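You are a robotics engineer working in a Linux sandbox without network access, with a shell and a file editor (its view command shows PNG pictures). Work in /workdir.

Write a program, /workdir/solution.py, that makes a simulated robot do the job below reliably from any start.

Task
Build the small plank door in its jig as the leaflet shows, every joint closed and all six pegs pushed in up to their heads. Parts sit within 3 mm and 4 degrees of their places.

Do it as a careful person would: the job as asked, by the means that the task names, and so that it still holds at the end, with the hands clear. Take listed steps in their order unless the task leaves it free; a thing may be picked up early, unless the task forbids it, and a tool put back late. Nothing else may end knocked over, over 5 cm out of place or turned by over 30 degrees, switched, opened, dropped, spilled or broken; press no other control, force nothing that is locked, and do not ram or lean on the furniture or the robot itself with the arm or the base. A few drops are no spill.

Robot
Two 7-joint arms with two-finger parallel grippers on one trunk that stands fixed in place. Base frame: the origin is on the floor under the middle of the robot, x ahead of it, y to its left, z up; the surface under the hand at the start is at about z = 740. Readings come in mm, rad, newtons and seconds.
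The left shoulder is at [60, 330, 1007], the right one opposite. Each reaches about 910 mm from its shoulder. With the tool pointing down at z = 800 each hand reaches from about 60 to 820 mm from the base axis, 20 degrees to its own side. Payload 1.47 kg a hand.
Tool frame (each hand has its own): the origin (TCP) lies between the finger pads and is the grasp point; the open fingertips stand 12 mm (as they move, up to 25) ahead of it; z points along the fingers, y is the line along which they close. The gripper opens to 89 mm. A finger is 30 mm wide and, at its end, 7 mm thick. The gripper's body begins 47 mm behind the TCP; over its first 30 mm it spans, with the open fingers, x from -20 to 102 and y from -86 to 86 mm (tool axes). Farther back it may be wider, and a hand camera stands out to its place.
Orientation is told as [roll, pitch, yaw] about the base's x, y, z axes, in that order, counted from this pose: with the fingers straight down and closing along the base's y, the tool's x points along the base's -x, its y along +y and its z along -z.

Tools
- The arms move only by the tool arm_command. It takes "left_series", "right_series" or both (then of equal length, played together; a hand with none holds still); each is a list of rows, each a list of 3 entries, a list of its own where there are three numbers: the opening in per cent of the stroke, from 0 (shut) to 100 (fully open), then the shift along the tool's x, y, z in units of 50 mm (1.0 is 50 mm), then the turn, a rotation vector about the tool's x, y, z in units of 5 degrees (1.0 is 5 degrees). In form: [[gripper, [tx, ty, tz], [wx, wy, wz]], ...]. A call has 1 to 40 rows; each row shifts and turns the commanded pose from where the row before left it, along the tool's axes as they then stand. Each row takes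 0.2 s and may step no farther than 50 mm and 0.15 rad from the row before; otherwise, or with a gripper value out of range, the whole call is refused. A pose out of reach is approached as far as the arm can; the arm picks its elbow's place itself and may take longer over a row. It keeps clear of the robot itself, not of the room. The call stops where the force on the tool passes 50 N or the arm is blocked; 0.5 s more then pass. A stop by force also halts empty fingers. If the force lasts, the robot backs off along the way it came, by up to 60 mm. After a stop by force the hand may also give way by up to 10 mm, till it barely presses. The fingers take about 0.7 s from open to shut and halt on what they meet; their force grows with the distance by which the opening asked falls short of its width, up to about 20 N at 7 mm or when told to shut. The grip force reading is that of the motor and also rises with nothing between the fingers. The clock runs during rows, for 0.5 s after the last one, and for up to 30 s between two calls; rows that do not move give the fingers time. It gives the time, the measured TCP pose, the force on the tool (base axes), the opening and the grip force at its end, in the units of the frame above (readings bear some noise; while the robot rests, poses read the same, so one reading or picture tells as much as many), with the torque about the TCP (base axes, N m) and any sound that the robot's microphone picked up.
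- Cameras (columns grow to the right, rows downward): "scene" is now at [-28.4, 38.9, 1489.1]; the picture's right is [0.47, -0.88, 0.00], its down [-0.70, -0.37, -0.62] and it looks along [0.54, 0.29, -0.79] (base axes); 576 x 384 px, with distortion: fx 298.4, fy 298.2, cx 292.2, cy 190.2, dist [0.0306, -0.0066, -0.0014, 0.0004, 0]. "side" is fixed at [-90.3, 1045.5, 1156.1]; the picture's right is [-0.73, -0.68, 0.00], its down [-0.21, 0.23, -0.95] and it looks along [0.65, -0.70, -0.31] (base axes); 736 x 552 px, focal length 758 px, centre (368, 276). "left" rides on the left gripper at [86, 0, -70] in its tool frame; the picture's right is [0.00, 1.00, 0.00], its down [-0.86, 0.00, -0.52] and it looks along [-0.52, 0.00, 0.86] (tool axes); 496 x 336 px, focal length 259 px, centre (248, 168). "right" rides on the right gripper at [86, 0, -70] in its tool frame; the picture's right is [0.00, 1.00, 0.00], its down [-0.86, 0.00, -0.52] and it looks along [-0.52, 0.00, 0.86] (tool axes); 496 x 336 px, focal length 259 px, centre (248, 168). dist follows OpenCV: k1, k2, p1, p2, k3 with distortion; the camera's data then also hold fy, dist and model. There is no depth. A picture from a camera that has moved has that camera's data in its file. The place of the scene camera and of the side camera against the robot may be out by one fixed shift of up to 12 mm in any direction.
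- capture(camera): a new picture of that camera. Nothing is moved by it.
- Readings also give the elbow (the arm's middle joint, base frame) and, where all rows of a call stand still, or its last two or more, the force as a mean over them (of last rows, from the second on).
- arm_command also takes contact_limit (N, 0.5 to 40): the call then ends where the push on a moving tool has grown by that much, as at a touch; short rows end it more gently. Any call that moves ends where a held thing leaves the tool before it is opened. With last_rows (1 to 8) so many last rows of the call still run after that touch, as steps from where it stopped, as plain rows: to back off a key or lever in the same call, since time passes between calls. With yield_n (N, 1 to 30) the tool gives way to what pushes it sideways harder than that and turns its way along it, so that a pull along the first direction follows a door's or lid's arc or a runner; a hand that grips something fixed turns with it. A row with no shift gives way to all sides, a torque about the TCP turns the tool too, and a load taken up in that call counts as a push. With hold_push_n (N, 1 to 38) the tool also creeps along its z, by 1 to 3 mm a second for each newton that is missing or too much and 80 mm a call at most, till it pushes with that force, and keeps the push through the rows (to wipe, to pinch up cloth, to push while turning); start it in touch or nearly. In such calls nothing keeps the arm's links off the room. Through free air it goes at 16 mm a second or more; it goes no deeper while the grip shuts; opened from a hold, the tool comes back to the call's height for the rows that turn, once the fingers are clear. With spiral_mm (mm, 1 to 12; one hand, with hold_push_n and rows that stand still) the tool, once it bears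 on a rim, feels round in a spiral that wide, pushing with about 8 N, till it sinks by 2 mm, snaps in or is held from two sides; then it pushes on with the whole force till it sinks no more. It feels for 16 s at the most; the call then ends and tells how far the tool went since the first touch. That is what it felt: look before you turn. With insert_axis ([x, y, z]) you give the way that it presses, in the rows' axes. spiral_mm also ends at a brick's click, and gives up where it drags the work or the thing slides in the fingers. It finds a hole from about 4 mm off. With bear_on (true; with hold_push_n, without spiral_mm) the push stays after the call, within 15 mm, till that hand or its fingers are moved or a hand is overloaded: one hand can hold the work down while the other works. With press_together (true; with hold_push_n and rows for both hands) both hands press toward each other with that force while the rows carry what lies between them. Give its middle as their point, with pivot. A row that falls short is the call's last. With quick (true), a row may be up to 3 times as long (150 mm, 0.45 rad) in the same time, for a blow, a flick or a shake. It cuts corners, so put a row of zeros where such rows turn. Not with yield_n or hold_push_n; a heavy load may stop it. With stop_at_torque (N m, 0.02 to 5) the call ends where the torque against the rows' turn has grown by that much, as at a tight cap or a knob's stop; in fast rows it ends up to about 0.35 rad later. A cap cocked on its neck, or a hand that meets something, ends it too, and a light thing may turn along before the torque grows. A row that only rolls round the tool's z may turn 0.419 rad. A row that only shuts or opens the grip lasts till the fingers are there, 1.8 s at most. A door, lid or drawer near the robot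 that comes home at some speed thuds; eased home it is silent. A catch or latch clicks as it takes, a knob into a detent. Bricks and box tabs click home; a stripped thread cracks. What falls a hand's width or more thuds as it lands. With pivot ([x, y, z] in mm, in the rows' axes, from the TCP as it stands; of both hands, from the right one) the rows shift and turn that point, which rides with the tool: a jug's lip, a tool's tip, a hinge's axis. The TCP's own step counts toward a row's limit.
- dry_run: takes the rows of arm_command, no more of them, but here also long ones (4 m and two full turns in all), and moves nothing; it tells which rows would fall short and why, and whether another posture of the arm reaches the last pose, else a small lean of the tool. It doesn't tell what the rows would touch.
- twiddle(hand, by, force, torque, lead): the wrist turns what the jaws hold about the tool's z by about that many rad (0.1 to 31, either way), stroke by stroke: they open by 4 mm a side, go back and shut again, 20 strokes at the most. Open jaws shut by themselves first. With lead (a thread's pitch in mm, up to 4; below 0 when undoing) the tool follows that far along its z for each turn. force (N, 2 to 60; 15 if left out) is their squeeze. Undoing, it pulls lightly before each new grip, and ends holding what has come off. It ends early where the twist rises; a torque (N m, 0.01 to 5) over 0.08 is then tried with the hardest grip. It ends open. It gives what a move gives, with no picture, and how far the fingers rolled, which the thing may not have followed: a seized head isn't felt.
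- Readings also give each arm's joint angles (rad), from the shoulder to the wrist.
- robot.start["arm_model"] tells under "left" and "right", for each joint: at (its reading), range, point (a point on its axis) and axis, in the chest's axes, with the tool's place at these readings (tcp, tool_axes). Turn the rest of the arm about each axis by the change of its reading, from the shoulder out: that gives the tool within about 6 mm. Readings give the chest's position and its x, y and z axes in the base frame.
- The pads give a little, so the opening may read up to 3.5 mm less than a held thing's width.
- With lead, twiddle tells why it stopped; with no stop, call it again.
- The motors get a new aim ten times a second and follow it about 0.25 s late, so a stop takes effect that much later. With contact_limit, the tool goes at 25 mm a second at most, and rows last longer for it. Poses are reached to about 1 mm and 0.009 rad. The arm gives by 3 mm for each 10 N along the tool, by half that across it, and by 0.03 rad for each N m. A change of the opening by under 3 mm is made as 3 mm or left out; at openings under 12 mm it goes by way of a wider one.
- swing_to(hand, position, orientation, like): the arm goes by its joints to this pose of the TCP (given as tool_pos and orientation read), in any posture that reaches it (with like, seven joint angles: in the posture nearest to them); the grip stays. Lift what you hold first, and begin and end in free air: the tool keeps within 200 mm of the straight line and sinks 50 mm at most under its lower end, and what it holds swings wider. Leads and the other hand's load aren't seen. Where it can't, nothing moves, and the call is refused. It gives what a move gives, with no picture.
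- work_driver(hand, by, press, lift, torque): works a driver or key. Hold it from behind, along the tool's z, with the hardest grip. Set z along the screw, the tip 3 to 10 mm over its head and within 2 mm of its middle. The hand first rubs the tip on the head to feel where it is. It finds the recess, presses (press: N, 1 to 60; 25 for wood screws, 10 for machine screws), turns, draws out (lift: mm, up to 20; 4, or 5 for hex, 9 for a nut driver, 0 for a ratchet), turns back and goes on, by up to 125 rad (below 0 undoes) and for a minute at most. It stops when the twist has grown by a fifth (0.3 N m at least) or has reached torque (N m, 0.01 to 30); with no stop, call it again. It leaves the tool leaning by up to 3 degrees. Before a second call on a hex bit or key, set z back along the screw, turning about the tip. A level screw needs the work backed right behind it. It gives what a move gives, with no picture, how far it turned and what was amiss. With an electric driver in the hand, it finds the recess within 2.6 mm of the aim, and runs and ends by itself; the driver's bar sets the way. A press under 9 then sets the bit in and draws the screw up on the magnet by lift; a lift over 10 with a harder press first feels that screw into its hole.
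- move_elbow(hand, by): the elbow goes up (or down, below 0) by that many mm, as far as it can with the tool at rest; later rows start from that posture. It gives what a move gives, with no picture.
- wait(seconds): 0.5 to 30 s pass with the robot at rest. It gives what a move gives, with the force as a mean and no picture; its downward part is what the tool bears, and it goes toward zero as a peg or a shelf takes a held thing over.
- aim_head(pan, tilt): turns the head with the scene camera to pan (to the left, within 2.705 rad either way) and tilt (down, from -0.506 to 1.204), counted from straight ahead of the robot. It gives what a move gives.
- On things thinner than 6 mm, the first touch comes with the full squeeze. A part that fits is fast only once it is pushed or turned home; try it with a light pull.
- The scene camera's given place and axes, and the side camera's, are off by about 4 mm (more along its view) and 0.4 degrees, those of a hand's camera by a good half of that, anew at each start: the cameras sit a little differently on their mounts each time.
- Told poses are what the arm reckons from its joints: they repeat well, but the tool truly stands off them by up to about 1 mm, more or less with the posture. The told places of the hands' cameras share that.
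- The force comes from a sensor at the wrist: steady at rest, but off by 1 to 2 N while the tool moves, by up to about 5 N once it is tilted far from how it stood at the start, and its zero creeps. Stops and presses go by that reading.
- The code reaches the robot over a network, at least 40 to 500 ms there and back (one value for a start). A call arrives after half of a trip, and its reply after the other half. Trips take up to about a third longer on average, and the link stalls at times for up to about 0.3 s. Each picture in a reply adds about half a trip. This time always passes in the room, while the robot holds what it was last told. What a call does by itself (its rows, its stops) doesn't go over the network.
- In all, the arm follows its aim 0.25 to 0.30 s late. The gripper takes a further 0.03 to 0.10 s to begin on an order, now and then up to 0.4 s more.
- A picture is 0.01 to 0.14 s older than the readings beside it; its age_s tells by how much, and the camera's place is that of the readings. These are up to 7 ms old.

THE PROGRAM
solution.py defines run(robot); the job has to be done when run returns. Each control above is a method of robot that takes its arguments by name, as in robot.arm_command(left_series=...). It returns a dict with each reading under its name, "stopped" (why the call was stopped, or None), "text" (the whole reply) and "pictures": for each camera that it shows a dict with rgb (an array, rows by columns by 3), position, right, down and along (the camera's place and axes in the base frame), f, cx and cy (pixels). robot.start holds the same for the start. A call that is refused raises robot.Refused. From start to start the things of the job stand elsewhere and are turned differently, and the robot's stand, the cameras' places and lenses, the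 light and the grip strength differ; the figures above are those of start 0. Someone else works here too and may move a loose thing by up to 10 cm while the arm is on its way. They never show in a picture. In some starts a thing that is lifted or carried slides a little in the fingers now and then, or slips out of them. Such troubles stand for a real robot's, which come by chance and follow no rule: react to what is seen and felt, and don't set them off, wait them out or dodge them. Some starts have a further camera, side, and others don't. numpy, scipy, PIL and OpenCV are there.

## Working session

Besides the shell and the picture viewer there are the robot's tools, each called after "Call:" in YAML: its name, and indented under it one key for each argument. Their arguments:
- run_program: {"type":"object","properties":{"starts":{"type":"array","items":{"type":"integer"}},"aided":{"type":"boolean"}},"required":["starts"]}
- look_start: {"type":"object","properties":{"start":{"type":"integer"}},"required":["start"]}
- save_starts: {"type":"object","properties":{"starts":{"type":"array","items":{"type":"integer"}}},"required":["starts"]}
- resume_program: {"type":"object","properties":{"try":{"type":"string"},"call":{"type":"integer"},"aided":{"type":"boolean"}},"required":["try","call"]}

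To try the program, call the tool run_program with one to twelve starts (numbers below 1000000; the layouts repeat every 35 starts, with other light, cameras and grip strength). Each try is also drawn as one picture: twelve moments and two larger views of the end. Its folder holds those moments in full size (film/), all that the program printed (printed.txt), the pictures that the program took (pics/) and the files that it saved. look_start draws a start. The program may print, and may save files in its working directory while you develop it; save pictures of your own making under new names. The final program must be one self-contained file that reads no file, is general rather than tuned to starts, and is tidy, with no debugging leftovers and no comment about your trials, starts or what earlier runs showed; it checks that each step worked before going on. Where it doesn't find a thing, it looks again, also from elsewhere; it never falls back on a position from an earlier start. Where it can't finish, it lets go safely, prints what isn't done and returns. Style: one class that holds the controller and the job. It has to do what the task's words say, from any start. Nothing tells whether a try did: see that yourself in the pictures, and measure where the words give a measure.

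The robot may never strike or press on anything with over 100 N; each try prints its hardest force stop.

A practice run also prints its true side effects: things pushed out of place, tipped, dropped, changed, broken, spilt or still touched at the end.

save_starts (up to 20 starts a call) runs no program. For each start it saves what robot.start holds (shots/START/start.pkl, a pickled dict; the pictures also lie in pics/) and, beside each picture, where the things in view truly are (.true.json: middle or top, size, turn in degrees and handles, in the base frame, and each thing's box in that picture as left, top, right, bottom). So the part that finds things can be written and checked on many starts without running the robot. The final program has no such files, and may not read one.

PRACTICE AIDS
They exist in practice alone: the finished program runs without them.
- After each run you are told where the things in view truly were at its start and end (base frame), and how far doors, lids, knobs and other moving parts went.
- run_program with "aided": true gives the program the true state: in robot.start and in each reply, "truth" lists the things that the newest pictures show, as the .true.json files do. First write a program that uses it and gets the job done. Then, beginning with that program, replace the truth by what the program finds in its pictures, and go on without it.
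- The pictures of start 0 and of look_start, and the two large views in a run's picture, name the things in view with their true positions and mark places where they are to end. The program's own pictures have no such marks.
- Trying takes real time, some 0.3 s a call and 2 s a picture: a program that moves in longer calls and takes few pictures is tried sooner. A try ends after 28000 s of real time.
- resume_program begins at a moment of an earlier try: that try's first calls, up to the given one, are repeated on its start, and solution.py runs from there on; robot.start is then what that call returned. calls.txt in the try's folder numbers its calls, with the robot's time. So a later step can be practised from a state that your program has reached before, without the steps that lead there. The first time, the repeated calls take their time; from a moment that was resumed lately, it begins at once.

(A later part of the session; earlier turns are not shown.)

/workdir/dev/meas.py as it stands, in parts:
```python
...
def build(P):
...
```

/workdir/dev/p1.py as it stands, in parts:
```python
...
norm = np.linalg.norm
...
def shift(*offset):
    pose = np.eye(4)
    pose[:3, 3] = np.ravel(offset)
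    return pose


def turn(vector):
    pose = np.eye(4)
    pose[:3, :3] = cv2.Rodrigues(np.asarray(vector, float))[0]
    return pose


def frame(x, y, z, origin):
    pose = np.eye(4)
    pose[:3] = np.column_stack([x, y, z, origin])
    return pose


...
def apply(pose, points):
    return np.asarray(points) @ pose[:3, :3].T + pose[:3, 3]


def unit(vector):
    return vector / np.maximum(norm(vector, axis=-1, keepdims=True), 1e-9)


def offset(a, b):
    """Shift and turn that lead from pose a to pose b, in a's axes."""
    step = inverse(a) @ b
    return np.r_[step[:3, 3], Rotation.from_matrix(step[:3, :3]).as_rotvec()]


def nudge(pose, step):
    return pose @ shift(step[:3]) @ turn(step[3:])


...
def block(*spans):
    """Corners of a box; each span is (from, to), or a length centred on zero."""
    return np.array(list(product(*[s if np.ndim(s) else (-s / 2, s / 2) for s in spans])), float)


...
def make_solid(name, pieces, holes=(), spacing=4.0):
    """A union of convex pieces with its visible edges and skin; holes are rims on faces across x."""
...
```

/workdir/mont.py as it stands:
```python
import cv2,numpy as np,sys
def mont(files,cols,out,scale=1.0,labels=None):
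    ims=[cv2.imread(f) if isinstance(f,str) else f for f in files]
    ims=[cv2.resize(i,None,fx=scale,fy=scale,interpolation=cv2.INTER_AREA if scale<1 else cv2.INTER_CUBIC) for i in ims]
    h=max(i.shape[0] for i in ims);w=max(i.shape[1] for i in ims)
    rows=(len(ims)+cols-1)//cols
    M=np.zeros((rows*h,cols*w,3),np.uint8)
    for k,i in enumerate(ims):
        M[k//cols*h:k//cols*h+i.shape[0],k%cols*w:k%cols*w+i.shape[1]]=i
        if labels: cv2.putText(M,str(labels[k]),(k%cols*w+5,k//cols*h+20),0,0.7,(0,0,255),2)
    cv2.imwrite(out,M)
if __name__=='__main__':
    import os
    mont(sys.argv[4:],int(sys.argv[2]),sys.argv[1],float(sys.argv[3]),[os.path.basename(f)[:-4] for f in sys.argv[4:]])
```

View /workdir/view/a.png

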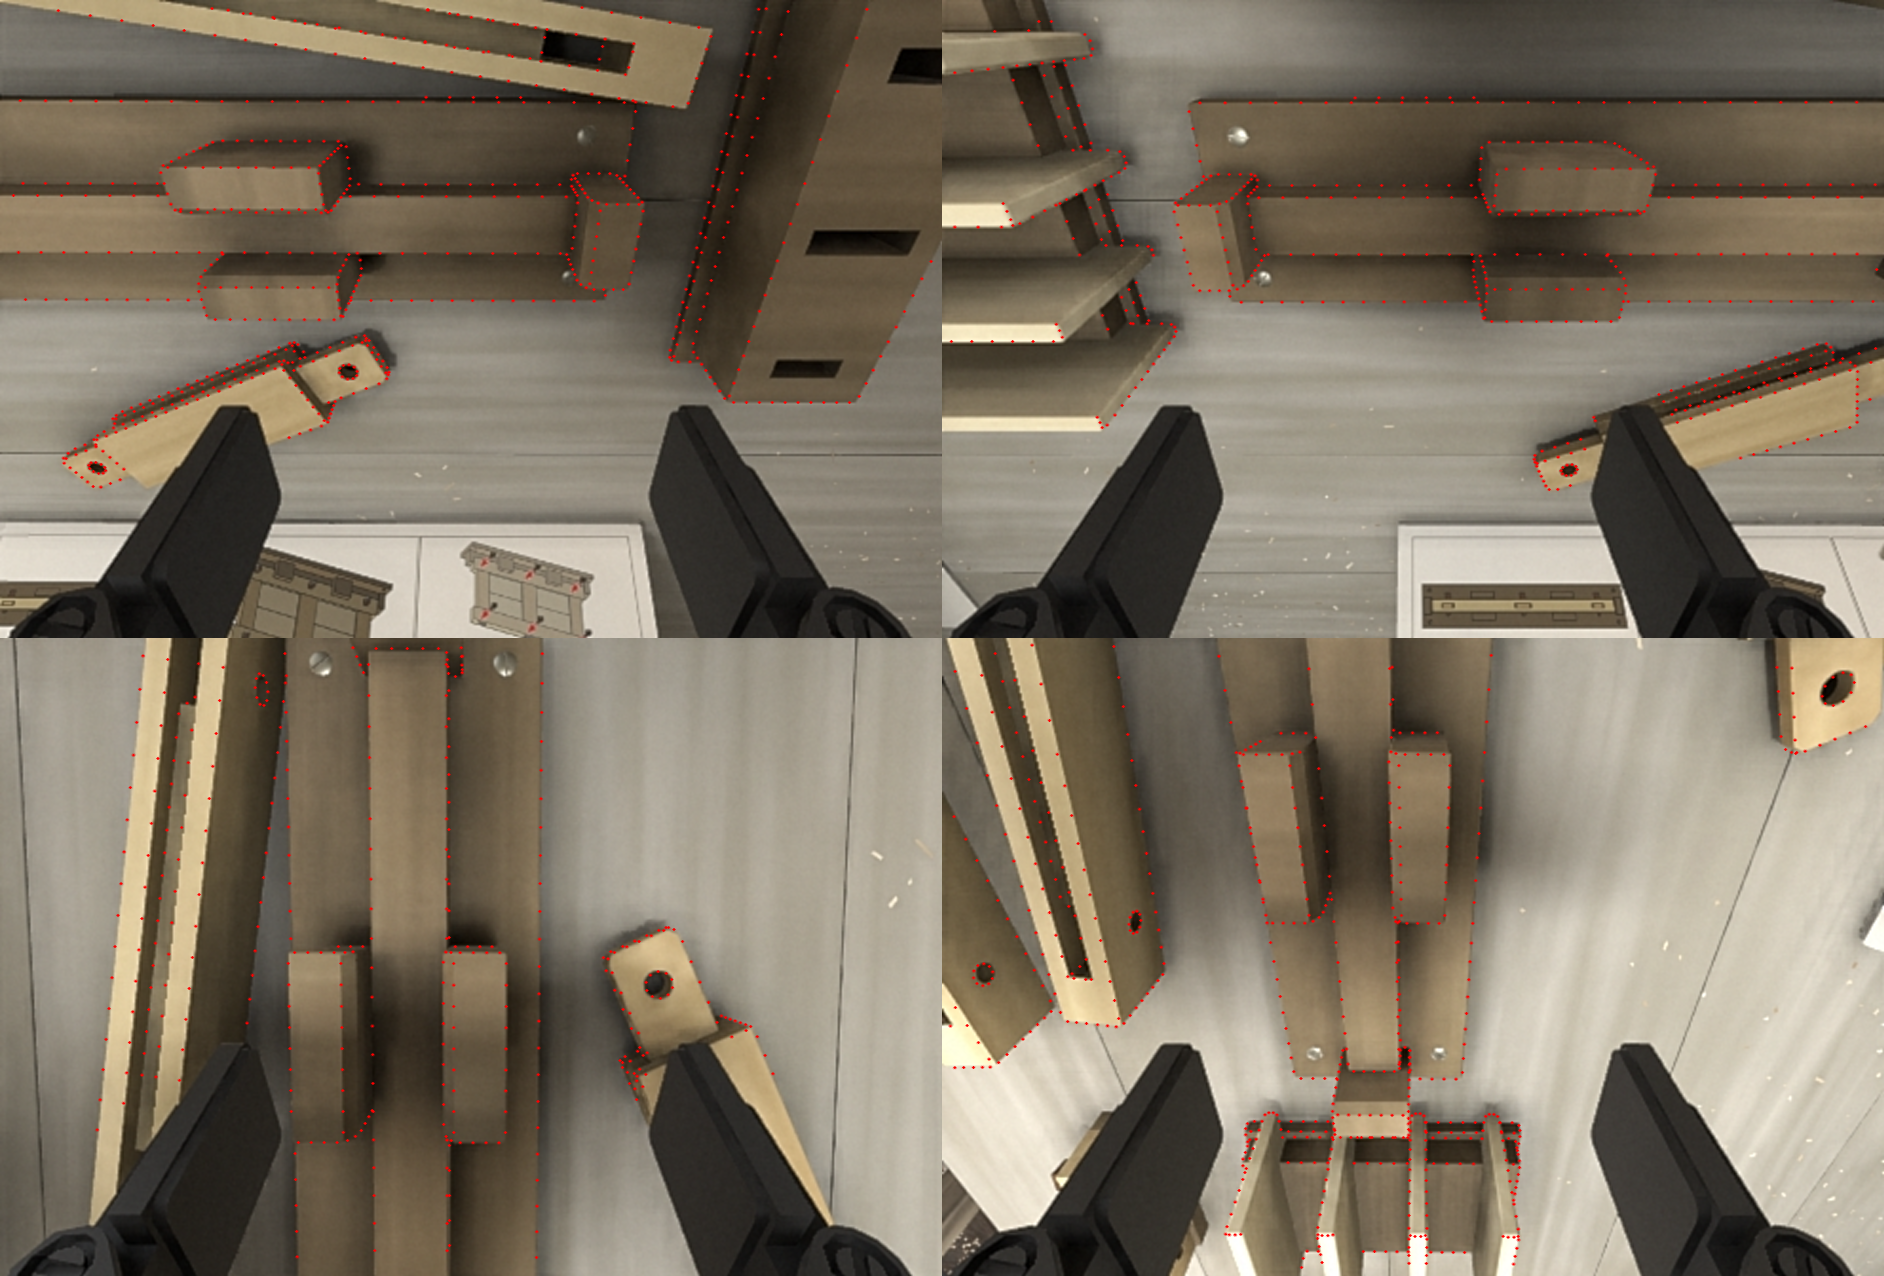

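```bash
cd /workdir
cat > dev/p3.py <<'E'
# ---------------------------------------------------------------- the parts

SIDES = (-1, 1)
HOLE_RADIUS = 4.5
JOINTS = (-165.0, 0.0, 165.0)       # along a stile


def stile_solid():
    pieces = [block((4.3 * s, 11 * s), 400, 40) for s in SIDES]
    pieces += [block(8.6, (178.3 * s, 200 * s), 40) for s in SIDES]
    pieces += [block(8.6, (18.3 * s, 151.7 * s), (-20, 13)) for s in SIDES]
    return make_solid("stile", pieces, [np.array([11.0 * s, y, -3]) for s in SIDES for y in JOINTS])


def rail_solid(name, width, core):
    pieces = [block((4.6 * s, 11 * s), width, 120) for s in SIDES] + [block(9.2, core, 120)]
    pieces.append(np.r_[block(7.8, width - 14.2, 192), block(4.5, width - 18, 198)])
    return make_solid(name, pieces, [np.array([3.9 * s, 0, 83.0 * t]) for s in SIDES for t in SIDES])


def jig_solid():
    pieces = [block(84, 444, (0, 14)), block(23, 402, (14, 30))]
    pieces += [np.r_[block((11.5 * s, 28 * s), (63 * t, 113 * t), (14, 49)),
                     block((14.5 * s, 28 * s), (63 * t, 113 * t), (54, 54))] for s in SIDES for t in SIDES]
    pieces += [np.r_[block(32, (200.7 * t, 218 * t), (14, 47)), block(32, (203.7 * t, 218 * t), (52, 52))]
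               for t in SIDES]
    return make_solid("jig", pieces)


def make_solids():
    solids = [
        stile_solid(), jig_solid(), rail_solid("end rail", 40, (-20, 13)), rail_solid("middle rail", 50, 36),
        make_solid("board", [np.r_[block(8, 129, 63), block(5, 132, 66)]]),
        make_solid("peg", [block((-14, 0), 12, 12), block((0, 30), 7.6, 7.6)], spacing=2.5),
        make_solid("peg block", [block(32, 116, (0, 42))]),
        make_solid("stand", [block(164, 72, (0, 6)), block(148, 56, (6, 46))]),
        make_solid("rack", [block(156, 100, (0, 8)), block(150, 90, (8, 24))]),
    ]
    return {solid.name: solid for solid in solids}


def fingertip(width):
    """How far the fingertips stand ahead of the TCP at this opening."""
    return np.interp(width, (0, 22, 40, 50, 62, 75, 89), (24.2, 25, 24, 22.8, 20.5, 17, 12))


def hand_boxes(width):
    """The gripper, its camera and the wrist as boxes (low and high corner) in tool axes."""
    tip, half = fingertip(width), width / 2
    finger = [((-15, half, tip - 18), (15, half + 7, tip)),
              ((-15, half, tip - 48), (15, half + 13, tip - 18)),
              ((-15, half - 4, tip - 58), (15, half + 28, tip - 45)),
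              ((-12, half - 10, tip - 100), (12, min(half + 52, 87), tip - 55))]
    body = [((-26, -52, -90), (26, 52, -47)), ((-35, -50, -150), (35, 50, -90)),
            ((-57, -18, -119), (-30, 18, -83)), ((-46, -52, -290), (46, 52, -150)),
            ((72, -22, -102), (106, 22, -64)), ((30, -10, -128), (80, 10, -92))]
    return np.sort(np.r_[finger, np.multiply(finger, (1, -1, 1)), body], axis=1)


E
cat > dev/c1.py <<'E'
import pickle,time
DOWN=np.diag([-1.,1,-1,1])
LENS=np.arctan2(.5175,.8557); MOUNT=frame(Y,[-np.cos(LENS),0,-np.sin(LENS)],[-np.sin(LENS),0,np.cos(LENS)],[86,0,-70])
def tool(st,h):
    T=shift(st[h+'_tool_pos']); T[:3,:3]=Rotation.from_euler('xyz',st[h+'_orientation']).as_matrix(); return T@DOWN
class C:
    def __init__(s,r): s.r=r; s.st=r.start; s.aim={h:tool(s.st,h) for h in('left','right')}; s.g=100; s.log=[]
    def rows(s,h,path,step=45,rs=.14):
        out=[];a=s.aim[h]
        for b in path:
            d=offset(a,b); n=int(max(1,np.ceil(norm(d[:3])/step),np.ceil(norm(d[3:])/rs))); p=a
            for i in range(1,n+1):
                q=nudge(a,d*i/n); e=offset(p,q); out.append([s.g,(e[:3]/50).tolist(),(np.degrees(e[3:])/5).tolist()]); p=q
            a=b
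        return out
    def go(s,path,h='left',**k):
        rows=s.rows(h,path)+[[s.g,[0,0,0],[0,0,0]]]
        for i in range(0,len(rows),40): s.st=s.r.arm_command(**{h+'_series':rows[i:i+40]},**k)
        s.aim[h]=path[-1]; e=offset(tool(s.st,h),path[-1])
        print(np.round(path[-1][:3,3]),'err %.1f %.3f'%(norm(e[:3]),norm(e[3:])),s.st['stopped'],s.st[h+'_joint angles'],s.st['time'])
    def snap(s):
        o=s.r.capture(camera='left'); s.log.append((o['pictures']['left'],{k:v for k,v in s.st.items() if k.startswith('left')}))
    def dry(s,name,path):
        t=time.time(); o=s.r.dry_run(left_series=s.rows('left',path,400,.8)); print('DRY',name,o['text'][:330],'%.1f'%(time.time()-t),[k for k in o if k not in('stopped','text','pictures')])
def P(p,yaw,pitch=0,roll=0): return shift(p)@turn(X*np.radians(roll))@turn(-Y*np.radians(pitch))@turn(Z*np.radians(yaw))@DOWN
def CP(c,*a):
    T=P([0,0,0],*a); return shift(np.array(c)-(T@MOUNT)[:3,3])@T
def run(robot):
    c=C(robot); t0=time.time()
    c.log.append((robot.start['pictures']['left'],{k:v for k,v in c.st.items() if k.startswith('left')}))
    c.go([P([300,-480,1080],-40)],'right')
    for cam,a in [((400,400,1110),(-20,0)),((520,560,1100),(-90,0,15)),((520,320,1100),(-90,0,15))]:
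        c.go([CP(cam,*a)]); c.snap()
    ys=[-60,110,280,450,620,790]
    for k,(x,pitch) in enumerate([(500,8),(630,22),(760,31)]):
        for y in ys[::(-1)**k]:
            c.go([CP((x,y+(60 if k==1 and y<700 else 0),1090 if k<2 else 1110),-180,pitch)]); c.snap()
    for cam,a in [((600,480,1060),(-260,0,-15)),((560,200,1060),(-270,0,-15))]:
        c.go([CP(cam,*a)]); c.snap()
    pickle.dump(c.log,open('survey.pkl','wb'))
    if DRY:
        c.go([P([520,300,1050],-180)])
        for x in (522,672):
            for y in (75,290,505):
                for pitch in (60,90): c.dry((x,y,pitch),[P([x-15,y,960],-180,pitch),P([x-15,y,870],-180,pitch)])
        for x in (350,500):
            for y in (-118,680): c.dry(('peg',x,y),[P([x-15,y,900],-180,50),P([x-15,y,772],-180,50),P([x-55,y,772],-180,50)])
        for x in (500,650):
            for y in (75,290,505): c.dry(('hole',x,y),[P([x-55,y,960],-180,50),P([x-15,y,960],-180,50),P([x-55,y,792],-180,50)])
        c.go([P([507,290,1050],-180,80)]); c.go([P([507,75,1000],-180,80)]); c.go([P([507,505,1000],-180,80)]); c.go([P([507,505,1050],-180,0)])
    print(time.time()-t0,t0%1000,' '*2600)
E
(cat dev/p1.py dev/p2.py dev/p3.py; echo DRY=1; cat dev/c1.py) > solution.py
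```

```text
(no output)
```

Call:
run_program:
  starts: [0,4]

```text
start 0: the program ran to its end; ended at 82 s after 74 calls; force stops 0; side effects: none; picture: runs/007_start0/film.png
truly, at the start (base frame, mm): 
truly, at the end (base frame, mm):

start 4: the program ran to its end; ended at 79 s after 74 calls; force stops 0; side effects: none; picture: runs/007_start4/film.png
truly, at the start (base frame, mm): 
truly, at the end (base frame, mm):
```

```bash
cd /workdir; cut -c1-250 runs/007_start0/printed.txt | sed 's/ *$//'; tail -1 runs/007_start4/printed.txt | cut -c1-60; df -h . | tail -1; du -sh runs/007_start0
```

```text
[ 300. -480. 1080.] err 0.8 0.003 None [0.07, -0.749, -0.408, 2.283, -0.276, 1.567, -2.677] 3.3
[ 481.  371. 1040.] err 0.6 0.004 None [-1.154, -0.337, 0.918, 2.025, 0.272, 1.335, 2.466] 5.0
[ 520.  495. 1010.] err 0.4 0.004 None [-1.121, -0.023, 0.876, 1.965, -0.257, 1.138, 1.426] 8.2
[ 520.  255. 1010.] err 0.7 0.005 None [-0.932, 0.035, 1.23, 1.904, -0.29, 1.312, 1.953] 10.7
[ 425.  -60. 1009.] err 0.5 0.004 None [-0.283, 0.344, 1.307, 1.789, -0.482, 1.213, 1.157] 14.5
[ 425.  110. 1009.] err 0.3 0.004 None [-1.314, 0.595, 2.115, 2.185, -0.639, 1.253, 1.058] 16.6
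[ 425.  280. 1009.] err 0.6 0.003 None [-1.709, 0.976, 2.229, 2.346, -0.817, 1.443, 0.84] 18.8
[ 425.  450. 1009.] err 0.7 0.003 None [-1.965, 1.176, 2.159, 2.274, -0.949, 1.588, 0.476] 21.1
[ 425.  620. 1009.] err 1.3 0.003 None [-2.025, 1.229, 2.011, 1.983, -1.079, 1.667, 0.094] 23.3
[ 425.  790. 1009.] err 1.2 0.001 None [-1.855, 1.215, 1.833, 1.456, -1.189, 1.723, -0.295] 25.6
[576. 790. 993.] err 0.9 0.004 None [-1.538, 1.312, 1.759, 1.22, -1.288, 1.463, -0.258] 28.0
[576. 680. 993.] err 0.6 0.005 None [-1.676, 1.292, 1.806, 1.628, -1.283, 1.398, 0.019] 29.9
[576. 510. 993.] err 0.7 0.002 None [-1.67, 1.237, 1.883, 1.988, -1.29, 1.349, 0.407] 32.1
[576. 340. 993.] err 0.8 0.002 None [-1.454, 1.112, 1.909, 2.115, -1.278, 1.318, 0.78] 34.5
[576. 170. 993.] err 0.7 0.002 None [-1.042, 0.927, 1.805, 2.016, -1.236, 1.288, 1.086] 36.8
[576.  -0. 993.] err 0.7 0.002 None [-0.428, 0.866, 1.545, 1.682, -1.239, 1.354, 1.269] 39.2
[ 722.  -60. 1006.] err 0.7 0.002 None [0.112, 1.073, 1.251, 0.93, -1.447, 1.337, 1.021] 41.5
[ 722.  110. 1006.] err 0.7 0.004 None [-0.52, 0.942, 1.424, 1.487, -1.382, 1.18, 1.004] 43.8
[ 722.  280. 1006.] err 0.7 0.005 None [-0.972, 0.96, 1.545, 1.681, -1.339, 1.075, 0.785] 46.1
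[ 722.  450. 1006.] err 0.7 0.004 None [-1.237, 1.063, 1.585, 1.634, -1.295, 1.054, 0.461] 48.4
[ 722.  620. 1006.] err 1.0 0.004 None [-1.285, 1.182, 1.571, 1.33, -1.229, 1.119, 0.07] 50.8
[ 722.  790. 1006.] err 19.9 0.003 None [-0.836, 1.265, 1.354, 0.318, -1.004, 1.319, -0.524] 53.1
[585. 544. 970.] err 20.0 0.007 None [-1.372, 1.11, 1.627, 1.475, -0.86, 1.618, -1.241] 56.7
[560. 265. 970.] err 20.7 0.004 None [-1.176, 1.049, 1.735, 1.881, -0.834, 1.375, -0.846] 59.6
[ 520.  300. 1050.] err 20.4 0.005 None [-1.426, 0.511, 1.829, 1.85, -0.494, 1.447, 0.499] 63.4
DRY (522, 75, 60) every row is in reach 0.5 ['every row is in reach']
DRY (522, 75, 90) every row is in reach 0.2 ['every row is in reach']
DRY (522, 290, 60) every row is in reach 0.2 ['every row is in reach']
DRY (522, 290, 90) every row is in reach 0.5 ['every row is in reach']
DRY (522, 505, 60) every row is in reach 0.2 ['every row is in reach']
DRY (522, 505, 90) left hand would fall short: row 3 (row 3: the arm would meet the robot's body; short by 35.0 mm and 0.0 rad; another posture of the arm reaches the last pose) 0.6 ['left hand would fall short']
DRY (672, 75, 60) every row is in reach 0.2 ['every row is in reach']
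DRY (672, 75, 90) every row is in reach 0.2 ['every row is in reach']
DRY (672, 290, 60) every row is in reach 0.2 ['every row is in reach']
DRY (672, 290, 90) every row is in reach 0.2 ['every row is in reach']
DRY (672, 505, 60) every row is in reach 0.2 ['every row is in reach']
DRY (672, 505, 90) every row is in reach 0.5 ['every row is in reach']
DRY ('peg', 350, -118) every row is in reach 0.2 ['every row is in reach']
DRY ('peg', 350, 680) every row is in reach 0.3 ['every row is in reach']
DRY ('peg', 500, -118) every row is in reach 0.2 ['every row is in reach']
DRY ('peg', 500, 680) every row is in reach 0.3 ['every row is in reach']
DRY ('hole', 500, 75) every row is in reach 0.2 ['every row is in reach']
DRY ('hole', 500, 290) every row is in reach 0.2 ['every row is in reach']
DRY ('hole', 500, 505) every row is in reach 0.3 ['every row is in reach']
DRY ('hole', 650, 75) every row is in reach 0.2 ['every row is in reach']
DRY ('hole', 650, 290) every row is in reach 0.7 ['every row is in reach']
DRY ('hole', 650, 505) every row is in reach 0.2 ['every row is in reach']
[ 507.  290. 1050.] err 20.4 0.004 None [-2.103, 0.901, 2.264, 2.803, -2.513, 0.757, 2.023] 71.9
[ 507.   75. 1000.] err 19.0 0.003 None [-1.48, 0.145, 2.32, 2.51, -2.087, 1.04, 2.45] 74.7
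[ 507.  505. 1000.] err 20.3 0.002 None [-2.288, 1.204, 1.696, 2.545, -3.054, 0.243, 1.845] 78.5
[ 507.  505. 1050.] err 20.4 0.004 None [-2.993, -0.752, 2.044, 1.054, -2.482, -1.658, 2.4] 81.5
77.40630865097046 966.1374142169952
75.61928176879883 965.2717378139496                         
/dev/vda        252G  1.7G   80G   3% /
22M	runs/007_start0
```

```bash
cd /workdir; cat > dev/p3b.py <<'E'
# ---------------------------------------------------------------- the arm

def arm_frames(arm, angles):
    """Tool poses, joint points and joint axes for rows of joint angles."""
    rotation, origin = np.tile(np.eye(3), (len(angles), 1, 1)), np.zeros((len(angles), 3))
    points, axes = [], []
    for point, axis, cross, angle in zip(arm.points, arm.axes, arm.crosses, (angles - arm.at).T[..., None, None]):
        points.append(rotation @ point + origin)
        axes.append(rotation @ axis)
        rotation = rotation @ (np.eye(3) + np.sin(angle) * cross + (1 - np.cos(angle)) * (cross @ cross))
        origin = points[-1] - rotation @ point
    poses = np.tile(np.eye(4), (len(angles), 1, 1))
    poses[:, :3, :3], poses[:, :3, 3] = rotation, origin
    return poses @ arm.tool, np.stack(points, 1), np.stack(axes, 1)


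def arm_follow(arm, angles, goal, rounds):
    """Least joint motion toward a tool pose: the angles, what is still missing, and the Jacobians."""
    for left in range(rounds, -1, -1):
        poses, points, axes = arm_frames(arm, angles)
        spin = Rotation.from_matrix(goal[..., :3, :3] @ poses[:, :3, :3].transpose(0, 2, 1)).as_rotvec()
        error = np.c_[(goal[..., :3, 3] - poses[:, :3, 3]) / 400, spin]
        jacobian = np.concatenate([np.cross(axes, poses[:, None, :3, 3] - points) / 400, axes], 2)
        if left:
            square = jacobian.transpose(0, 2, 1) @ jacobian + 4e-4 * np.eye(6)
            step = (jacobian @ np.linalg.solve(square, error[..., None]))[..., 0]
            angles = angles + step / np.maximum(1, np.abs(step).max(1, keepdims=True) / 0.5)
    return Record(angles=angles, miss=400 * norm(error, axis=1), jacobian=jacobian, points=points)


def make_arm(start, hand):
    model, chest = start["arm_model"][hand], frame(*start["chest axes"], start["chest position"])
    axes = unit(np.array(model["axis"]) @ chest[:3, :3].T)
    return Record(at=np.array(model["at"]), limits=np.array(model["range"]).T, axes=axes,
                  crosses=[np.cross(np.eye(3), a) for a in axes], points=apply(chest, model["point"]),
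                  tool=chest @ frame(*model["tool_axes"], model["tcp"]))


E
cat > dev/t1.py <<'E'
for f in('p1','p2','p3','p3b','c1'): exec(open(f'/workdir/dev/{f}.py').read())
np.set_printoptions(suppress=True,linewidth=200,precision=2)
arm=make_arm(pickle.load(open('/workdir/shots/0/start.pkl','rb')),'left')
L=pickle.load(open('/workdir/runs/007_start0/survey.pkl','rb'))
t=time.time()
for (_,a),(_,b) in zip(L,L[1:]):
    q=np.array([a['left_joint angles']]); A,B=tool(a,'left'),tool(b,'left'); d=offset(A,B)
    for i in range(1,11): r=arm_follow(arm,q,nudge(A,d*i/10),2); q=r.angles
    print(q[0]-b['left_joint angles'],np.array(b['left_joint angles'])-a['left_joint angles'],offset(arm_frames(arm,np.array([b['left_joint angles']]))[0][0],B)[:3],np.linalg.svd(r.jacobian[0])[1][-1].round(2),b['left_elbow'])
print(time.time()-t)
E
python3 dev/t1.py; cat > dev/c2.py <<'E'
def run(robot):
    c=C(robot); t0=time.time(); arm=make_arm(robot.start,'left')
    def swing(T,q):
        r=arm_follow(arm,np.array([q],float),T,20); t=time.time(); t1=c.st['time']
        try: c.st=robot.swing_to(hand='left',position=T[:3,3].tolist(),orientation=Rotation.from_matrix((T@DOWN)[:3,:3]).as_euler('xyz').tolist(),like=r.angles[0].tolist())
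        except robot.Refused as e: print('REF',e); c.go([T]); return
        c.aim['left']=T
        print('swing',r.angles[0].round(2),c.st['left_joint angles'],offset(tool(c.st,'left'),T).round(3),c.st['time']-t1,time.time()-t,c.st['text'].split('\n')[-1])
    c.log.append((robot.start['pictures']['left'],{k:v for k,v in c.st.items() if k.startswith('left')}))
    c.go([P([300,-480,1080],-40)],'right')
    for cam,a in [((400,400,1110),(-20,0)),((520,560,1100),(-90,0,15)),((520,320,1100),(-90,0,15))]:
        c.go([CP(cam,*a)]); c.snap()
    swing(CP((500,-60,1090),-180,8),[.8,0,0,1.8,0,1.2,.8])
    ys=[-60,110,280,450,620,790]
    for k,(x,pitch) in enumerate([(500,8),(630,22),(760,31)]):
        for y in ys[::(-1)**k]:
            c.go([CP((x-40*(k==2 and y>700),y+(60 if k==1 and y<700 else 0),1090 if k<2 else 1110),-180,pitch)]); c.snap()
    for cam,a in [((600,480,1060),(-260,0,-15)),((560,200,1060),(-270,0,-15))]:
        c.go([CP(cam,*a)]); c.snap()
    swing(CP((430,450,1040),-15,0),[-.3,0,0,1.8,0,1.2,2.6]); c.snap()
    c.go([CP((400,450,1000),-15,20)]); c.snap()
    pickle.dump(c.log,open('survey.pkl','wb'))
    print(time.time()-t0,t0%1000,' '*2600)
E
(cat dev/p1.py dev/p2.py dev/p3.py dev/p3b.py dev/c1.py dev/c2.py) > solution.py
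```

```text
[-0.02 -0.01  0.02 -0.    0.01  0.   -0.01] [ 0.13  0.07  0.15 -0.09 -0.02  0.   -0.05] [-0.04 -0.08  0.09] 0.26 [71.1, 252.1, 1294.1]
[-0.05 -0.    0.05 -0.    0.    0.   -0.  ] [ 0.03  0.31 -0.04 -0.06 -0.53 -0.2  -1.04] [-0.17 -0.35  0.31] 0.21 [108.1, 336.8, 1301.0]
[ 0.03 -0.   -0.04  0.    0.   -0.   -0.  ] [ 0.19  0.06  0.35 -0.06 -0.03  0.17  0.53] [ 0.69 -0.    0.16] 0.14 [116.0, 323.1, 1299.0]
[-0.02  0.03  0.04 -0.   -0.04  0.02  0.02] [ 0.65  0.31  0.08 -0.11 -0.19 -0.1  -0.8 ] [-0.58  0.41  0.18] 0.18 [181.0, 312.2, 1277.9]
[-0.03 -0.03  0.02  0.    0.03 -0.02 -0.02] [-1.03  0.25  0.81  0.4  -0.16  0.04 -0.1 ] [-0.6   0.01  0.5 ] 0.3 [139.0, 455.9, 1264.8]
[-0.01 -0.01  0.    0.    0.01 -0.   -0.  ] [-0.4   0.38  0.11  0.16 -0.18  0.19 -0.22] [-0.41  0.14  0.32] 0.39 [69.9, 558.0, 1198.0]
[ 0.    0.01  0.    0.   -0.01  0.    0.  ] [-0.26  0.2  -0.07 -0.07 -0.13  0.15 -0.36] [-0.13 -0.22  0.24] 0.41 [1.1, 586.0, 1145.8]
[ 0.    0.01  0.    0.   -0.01  0.    0.  ] [-0.06  0.05 -0.15 -0.29 -0.13  0.08 -0.38] [-0.01  0.07  0.48] 0.38 [-15.1, 592.0, 1125.9]
[-0.  0.  0.  0. -0.  0.  0.] [ 0.17 -0.01 -0.18 -0.53 -0.11  0.06 -0.39] [-0.61 -0.6  -0.15] 0.29 [33.0, 603.0, 1122.0]
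[ 0. -0. -0. -0.  0. -0. -0.] [ 0.32  0.1  -0.07 -0.24 -0.1  -0.26  0.04] [ 0.29 -0.29 -0.27] 0.24 [121.0, 609.0, 1092.0]
[ 0.    0.01  0.01 -0.   -0.01  0.01  0.  ] [-0.14 -0.02  0.05  0.41  0.01 -0.07  0.28] [ 0.43  0.23 -0.25] 0.33 [81.0, 612.1, 1100.0]
[-0.   -0.01 -0.    0.    0.01 -0.01 -0.  ] [ 0.01 -0.05  0.08  0.36 -0.01 -0.05  0.39] [-0.19  0.23  0.22] 0.38 [82.9, 605.0, 1118.0]
[-0. -0. -0.  0.  0. -0. -0.] [ 0.22 -0.12  0.03  0.13  0.01 -0.03  0.37] [-0.39  0.72 -0.02] 0.39 [139.1, 577.0, 1151.9]
[ 0.01  0.01  0.   -0.   -0.01  0.01  0.  ] [ 0.41 -0.19 -0.1  -0.1   0.04 -0.03  0.31] [-0.31  0.27  0.56] 0.35 [218.9, 500.1, 1192.9]
[ 0.   -0.01 -0.01 -0.    0.01 -0.01 -0.  ] [ 0.61 -0.06 -0.26 -0.33 -0.    0.07  0.18] [-0.25  0.27  0.21] 0.3 [286.1, 374.9, 1196.0]
[-0.    0.    0.01  0.   -0.01  0.   -0.  ] [ 0.54  0.21 -0.29 -0.75 -0.21 -0.02 -0.25] [-0.24  0.4  -0.01] 0.16 [318.1, 250.9, 1132.1]
[ 0.   -0.01 -0.01  0.    0.01 -0.01 -0.  ] [-0.63 -0.13  0.17  0.56  0.07 -0.16 -0.02] [ 0.24  0.24 -0.45] 0.28 [295.1, 405.0, 1172.8]
[-0.  0.  0.  0. -0.  0. -0.] [-0.45  0.02  0.12  0.19  0.04 -0.1  -0.22] [-0.21 -0.85 -0.17] 0.32 [238.9, 499.1, 1174.0]
[-0. -0. -0.  0.  0. -0. -0.] [-0.27  0.1   0.04 -0.05  0.04 -0.02 -0.32] [-0.17  0.04 -0.05] 0.32 [193.0, 554.0, 1150.0]
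[-0. -0. -0. -0.  0. -0. -0.] [-0.05  0.12 -0.01 -0.3   0.07  0.06 -0.39] [0.16 0.16 0.04] 0.26 [187.1, 575.1, 1117.9]
[-0.09  0.02  0.17  0.14 -0.16 -0.    0.07] [ 0.45  0.08 -0.22 -1.01  0.23  0.2  -0.59] [0.43 0.5  0.32] 0.03 [287.9, 505.0, 1084.0]
[ 1.37  0.2  -0.44 -2.19 -0.36  0.56 -0.78] [-0.54 -0.15  0.27  1.16  0.14  0.3  -0.72] [-0.02  0.14  0.33] 0.29 [163.2, 576.0, 1139.9]
[-0.   -0.01 -0.    0.    0.01 -0.01 -0.  ] [ 0.2  -0.06  0.11  0.41  0.03 -0.24  0.4 ] [0.24 0.31 0.57] 0.34 [204.0, 541.0, 1159.9]
0.2481372356414795
```

Call:
run_program:
  starts: [0,3,4,8,19,21,23,25,28,34,7,11]

```text
start 0: the program ran to its end; ended at 68 s after 52 calls; force stops 0; side effects: none; picture: runs/008_start0/film.png
truly, at the start (base frame, mm): 
truly, at the end (base frame, mm):

start 3: the program ran to its end; ended at 71 s after 52 calls; force stops 0; side effects: none; picture: runs/008_start3/film.png
truly, at the start (base frame, mm): 
truly, at the end (base frame, mm):

start 4: the program ran to its end; ended at 66 s after 52 calls; force stops 0; side effects: none; picture: runs/008_start4/film.png
truly, at the start (base frame, mm): 
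truly, at the end (base frame, mm):

start 8: the program ran to its end; ended at 64 s after 52 calls; force stops 0; side effects: none; picture: runs/008_start8/film.png
truly, at the start (base frame, mm): 
truly, at the end (base frame, mm):

start 19: the program ran to its end; ended at 63 s after 52 calls; force stops 0; side effects: none; picture: runs/008_start19/film.png
truly, at the start (base frame, mm): 
truly, at the end (base frame, mm):

start 21: the program ran to its end; ended at 68 s after 52 calls; force stops 0; side effects: none; picture: runs/008_start21/film.png
truly, at the start (base frame, mm): 
truly, at the end (base frame, mm):

start 23: the program ran to its end; ended at 60 s after 52 calls; force stops 0; side effects: none; picture: runs/008_start23/film.png
truly, at the start (base frame, mm): 
truly, at the end (base frame, mm):

start 25: the program ran to its end; ended at 57 s after 52 calls; force stops 0; side effects: none; picture: runs/008_start25/film.png
truly, at the start (base frame, mm): 
truly, at the end (base frame, mm):

start 28: the program ran to its end; ended at 66 s after 52 calls; force stops 0; side effects: none; picture: runs/008_start28/film.png
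truly, at the start (base frame, mm): 
truly, at the end (base frame, mm):

start 34: the program ran to its end; ended at 81 s after 52 calls; force stops 0; side effects: none; picture: runs/008_start34/film.png
truly, at the start (base frame, mm): 
truly, at the end (base frame, mm):

start 7: the program ran to its end; ended at 63 s after 52 calls; force stops 0; side effects: none; picture: runs/008_start7/film.png
truly, at the start (base frame, mm): door stile middle [471.0, 218.0, 760.0], turned -88.0 degrees; door stile middle [404.0, 147.0, 760.0], turned -86.0 degrees; end rail middle [610.0, 371.0, 796.0], turned -180.0 degrees; middle rail middle [759.0, 454.0, 775.0], turned 95.0 degrees; end rail middle [744.0, 319.0, 751.0], turned -7.0 degrees; door board middle [562.0, -80.0, 781.0], turned -90.0 degrees; door board middle [602.0, -80.0, 781.0], turned -90.0 degrees; door board middle [642.0, -80.0, 781.0], turned -90.0 degrees; door board middle [682.0, -80.0, 781.0], turned -90.0 degrees; oak peg middle [470.0, 579.0, 767.0], turned -90.0 degrees; oak peg middle [470.0, 541.0, 767.0], turned -90.0 degrees; oak peg middle [470.0, 503.0, 767.0], turned -90.0 degrees; oak peg middle [470.0, -41.0, 767.0], turned -90.0 degrees; oak peg middle [470.0, -79.0, 767.0], turned -90.0 degrees; oak peg middle [470.0, -117.0, 767.0], turned -90.0 degrees; brass lever middle [570.0, -249.0, 759.0], turned -90.0 degrees
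truly, at the end (base frame, mm): door stile middle [471.0, 218.0, 760.0], turned -88.0 degrees; door stile middle [404.0, 147.0, 760.0], turned -86.0 degrees; end rail middle [610.0, 371.0, 796.0], turned -180.0 degrees; middle rail middle [759.0, 454.0, 775.0], turned 95.0 degrees; end rail middle [744.0, 319.0, 751.0], turned -7.0 degrees; door board middle [562.0, -80.0, 781.0], turned -90.0 degrees; door board middle [602.0, -80.0, 781.0], turned -90.0 degrees; door board middle [642.0, -80.0, 781.0], turned -90.0 degrees; door board middle [682.0, -80.0, 781.0], turned -90.0 degrees; oak peg middle [470.0, 579.0, 767.0], turned -90.0 degrees; oak peg middle [470.0, 541.0, 767.0], turned -90.0 degrees; oak peg middle [470.0, 503.0, 767.0], turned -90.0 degrees; oak peg middle [470.0, -41.0, 767.0], turned -90.0 degrees; oak peg middle [470.0, -79.0, 767.0], turned -90.0 degrees; oak peg middle [470.0, -117.0, 767.0], turned -90.0 degrees; dead bolt middle [422.0, -548.0, 747.0], turned -90.0 degrees

start 11: the program ran to its end; ended at 60 s after 52 calls; force stops 0; side effects: none; picture: runs/008_start11/film.png
truly, at the start (base frame, mm): door stile middle [488.0, 224.0, 760.0], turned -92.0 degrees; door stile middle [404.0, 277.0, 760.0], turned -93.0 degrees; end rail middle [452.0, 704.0, 751.0], turned 166.0 degrees; middle rail middle [704.0, 462.0, 783.0], turned -24.0 degrees; end rail middle [752.0, 507.0, 793.0], turned -73.0 degrees; door board middle [562.0, -80.0, 781.0], turned -90.0 degrees; door board middle [602.0, -80.0, 781.0], turned -90.0 degrees; door board middle [642.0, -80.0, 781.0], turned -90.0 degrees; door board middle [682.0, -80.0, 781.0], turned -90.0 degrees; oak peg middle [470.0, 579.0, 767.0],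 turned -90.0 degrees; oak peg middle [470.0, 541.0, 767.0], turned -90.0 degrees; oak peg middle [470.0, 503.0, 767.0], turned -90.0 degrees; oak peg middle [470.0, -41.0, 767.0], turned -90.0 degrees; oak peg middle [470.0, -79.0, 767.0], turned -90.0 degrees; oak peg middle [470.0, -117.0, 767.0], turned -90.0 degrees; brass lever middle [570.0, -249.0, 759.0], turned -90.0 degrees
truly, at the end (base frame, mm): door stile middle [488.0, 224.0, 760.0], turned -92.0 degrees; door stile middle [404.0, 277.0, 760.0], turned -93.0 degrees; end rail middle [452.0, 704.0, 751.0], turned 166.0 degrees; middle rail middle [704.0, 462.0, 783.0], turned -24.0 degrees; end rail middle [752.0, 507.0, 793.0], turned -73.0 degrees; door board middle [562.0, -80.0, 781.0], turned -90.0 degrees; door board middle [602.0, -80.0, 781.0], turned -90.0 degrees; door board middle [642.0, -80.0, 781.0], turned -90.0 degrees; door board middle [682.0, -80.0, 781.0], turned -90.0 degrees; oak peg middle [470.0, 579.0, 767.0], turned -90.0 degrees; oak peg middle [470.0, 541.0, 767.0], turned -90.0 degrees; oak peg middle [470.0, 503.0, 767.0], turned -90.0 degrees; oak peg middle [470.0, -41.0, 767.0], turned -90.0 degrees; oak peg middle [470.0, -79.0, 767.0], turned -90.0 degrees; oak peg middle [470.0, -117.0, 767.0], turned -90.0 degrees; dead bolt middle [422.0, -548.0, 747.0], turned -90.0 degrees
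```

```bash
cd /workdir; for d in runs/008_*; do tail -1 $d/printed.txt | cut -c1-40; done; grep -h -e swing -e REF runs/008_*/printed.txt | cut -c1-260 | head -8;  grep -h -c REF runs/008_*/printed.txt | tr '\n' ' '; grep -h err runs/008_*/printed.txt | awk '{for(i=1;i<NF;i++) if($i=="err" && $(i+1)>2) print}' | head
```

```text
80.97326326370239 188.80856370925903    
75.84032082557678 192.90546941757202    
81.95249605178833 158.19799900054932    
76.3713903427124 118.95408058166504     
69.20362973213196 119.98439311981201    
81.9622848033905 155.0727038383484      
79.33978843688965 193.1319544315338     
82.09705781936646 118.96628141403198    
89.32928442955017 119.61707615852356    
85.57456517219543 152.05929255485535    
78.7905786037445 147.2248969078064      
78.81359124183655 189.8580436706543     
swing [ 0.83  0.12  0.03  1.8  -0.12  1.13  0.91] [0.806, 0.124, 0.058, 1.796, -0.124, 1.14, 0.908] [ 0.111 -0.099  0.508 -0.003  0.004 -0.004] 3.3000000000000007 2.7634329795837402 head pan, tilt: [0.487, 0.908]
swing [-0.26 -0.02  0.04  2.06  0.    1.11  2.67] [-0.047, -0.023, -0.164, 2.058, -0.002, 1.103, 2.665] [ 0.171  0.514 -0.102 -0.002  0.003 -0.003] 6.200000000000003 4.398692846298218 head pan, tilt: [0.487, 0.908]
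swing [ 0.83  0.12  0.03  1.8  -0.12  1.13  0.91] [0.778, 0.115, 0.087, 1.808, -0.127, 1.126, 0.913] [ 0.179  0.1    0.013  0.004 -0.001 -0.002] 3.4000000000000004 2.6050302982330322 head pan, tilt: [0.307, 0.881]
swing [-0.26 -0.02  0.04  2.05  0.    1.11  2.67] [-0.045, -0.019, -0.168, 2.054, -0.002, 1.107, 2.67] [ 0.06  -0.283  0.001 -0.002  0.     0.002] 5.800000000000004 4.478318452835083 head pan, tilt: [0.307, 0.881]
swing [ 0.83  0.12  0.03  1.8  -0.12  1.13  0.91] [0.796, 0.122, 0.068, 1.799, -0.124, 1.133, 0.909] [-0.498 -0.4    0.523  0.002  0.002 -0.002] 3.700000000000001 3.0746002197265625 head pan, tilt: [0.374, 0.829]
swing [-0.26 -0.02  0.04  2.06  0.    1.11  2.67] [-0.047, -0.019, -0.161, 2.056, -0.007, 1.105, 2.672] [ 0.531  0.315 -0.398  0.003 -0.002 -0.002] 6.0 5.640600919723511 head pan, tilt: [0.374, 0.829]
swing [ 0.83  0.12  0.03  1.8  -0.12  1.13  0.91] [0.785, 0.122, 0.08, 1.799, -0.129, 1.136, 0.916] [-0.061  0.101  0.282 -0.002 -0.     0.002] 2.6999999999999993 1.3379662036895752 head pan, tilt: [0.316, 0.902]
swing [-0.26 -0.02  0.04  2.06  0.    1.11  2.67] [-0.052, -0.019, -0.161, 2.056, -0.002, 1.105, 2.665] [ 0.084 -0.188 -0.4   -0.002 -0.    -0.003] 6.199999999999996 4.2242114543914795 head pan, tilt: [0.316, 0.902]
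0 0 0 0 0 0 0 0 0 0 0 0 
```

```bash
cd /workdir
python3 -c "
from mont import *
import pickle
ims=[]
for s,I in ((7,(7,12,19)),(23,(6,13,18)),(4,(8,12,19))):
    L=pickle.load(open(f'runs/008_start{s}/survey.pkl','rb'))
    ims+=[L[i][0]['rgb'][...,::-1].copy() for i in I]
mont(ims,3,'view/a.png',1.2)
"
```

```text
(no output)
```

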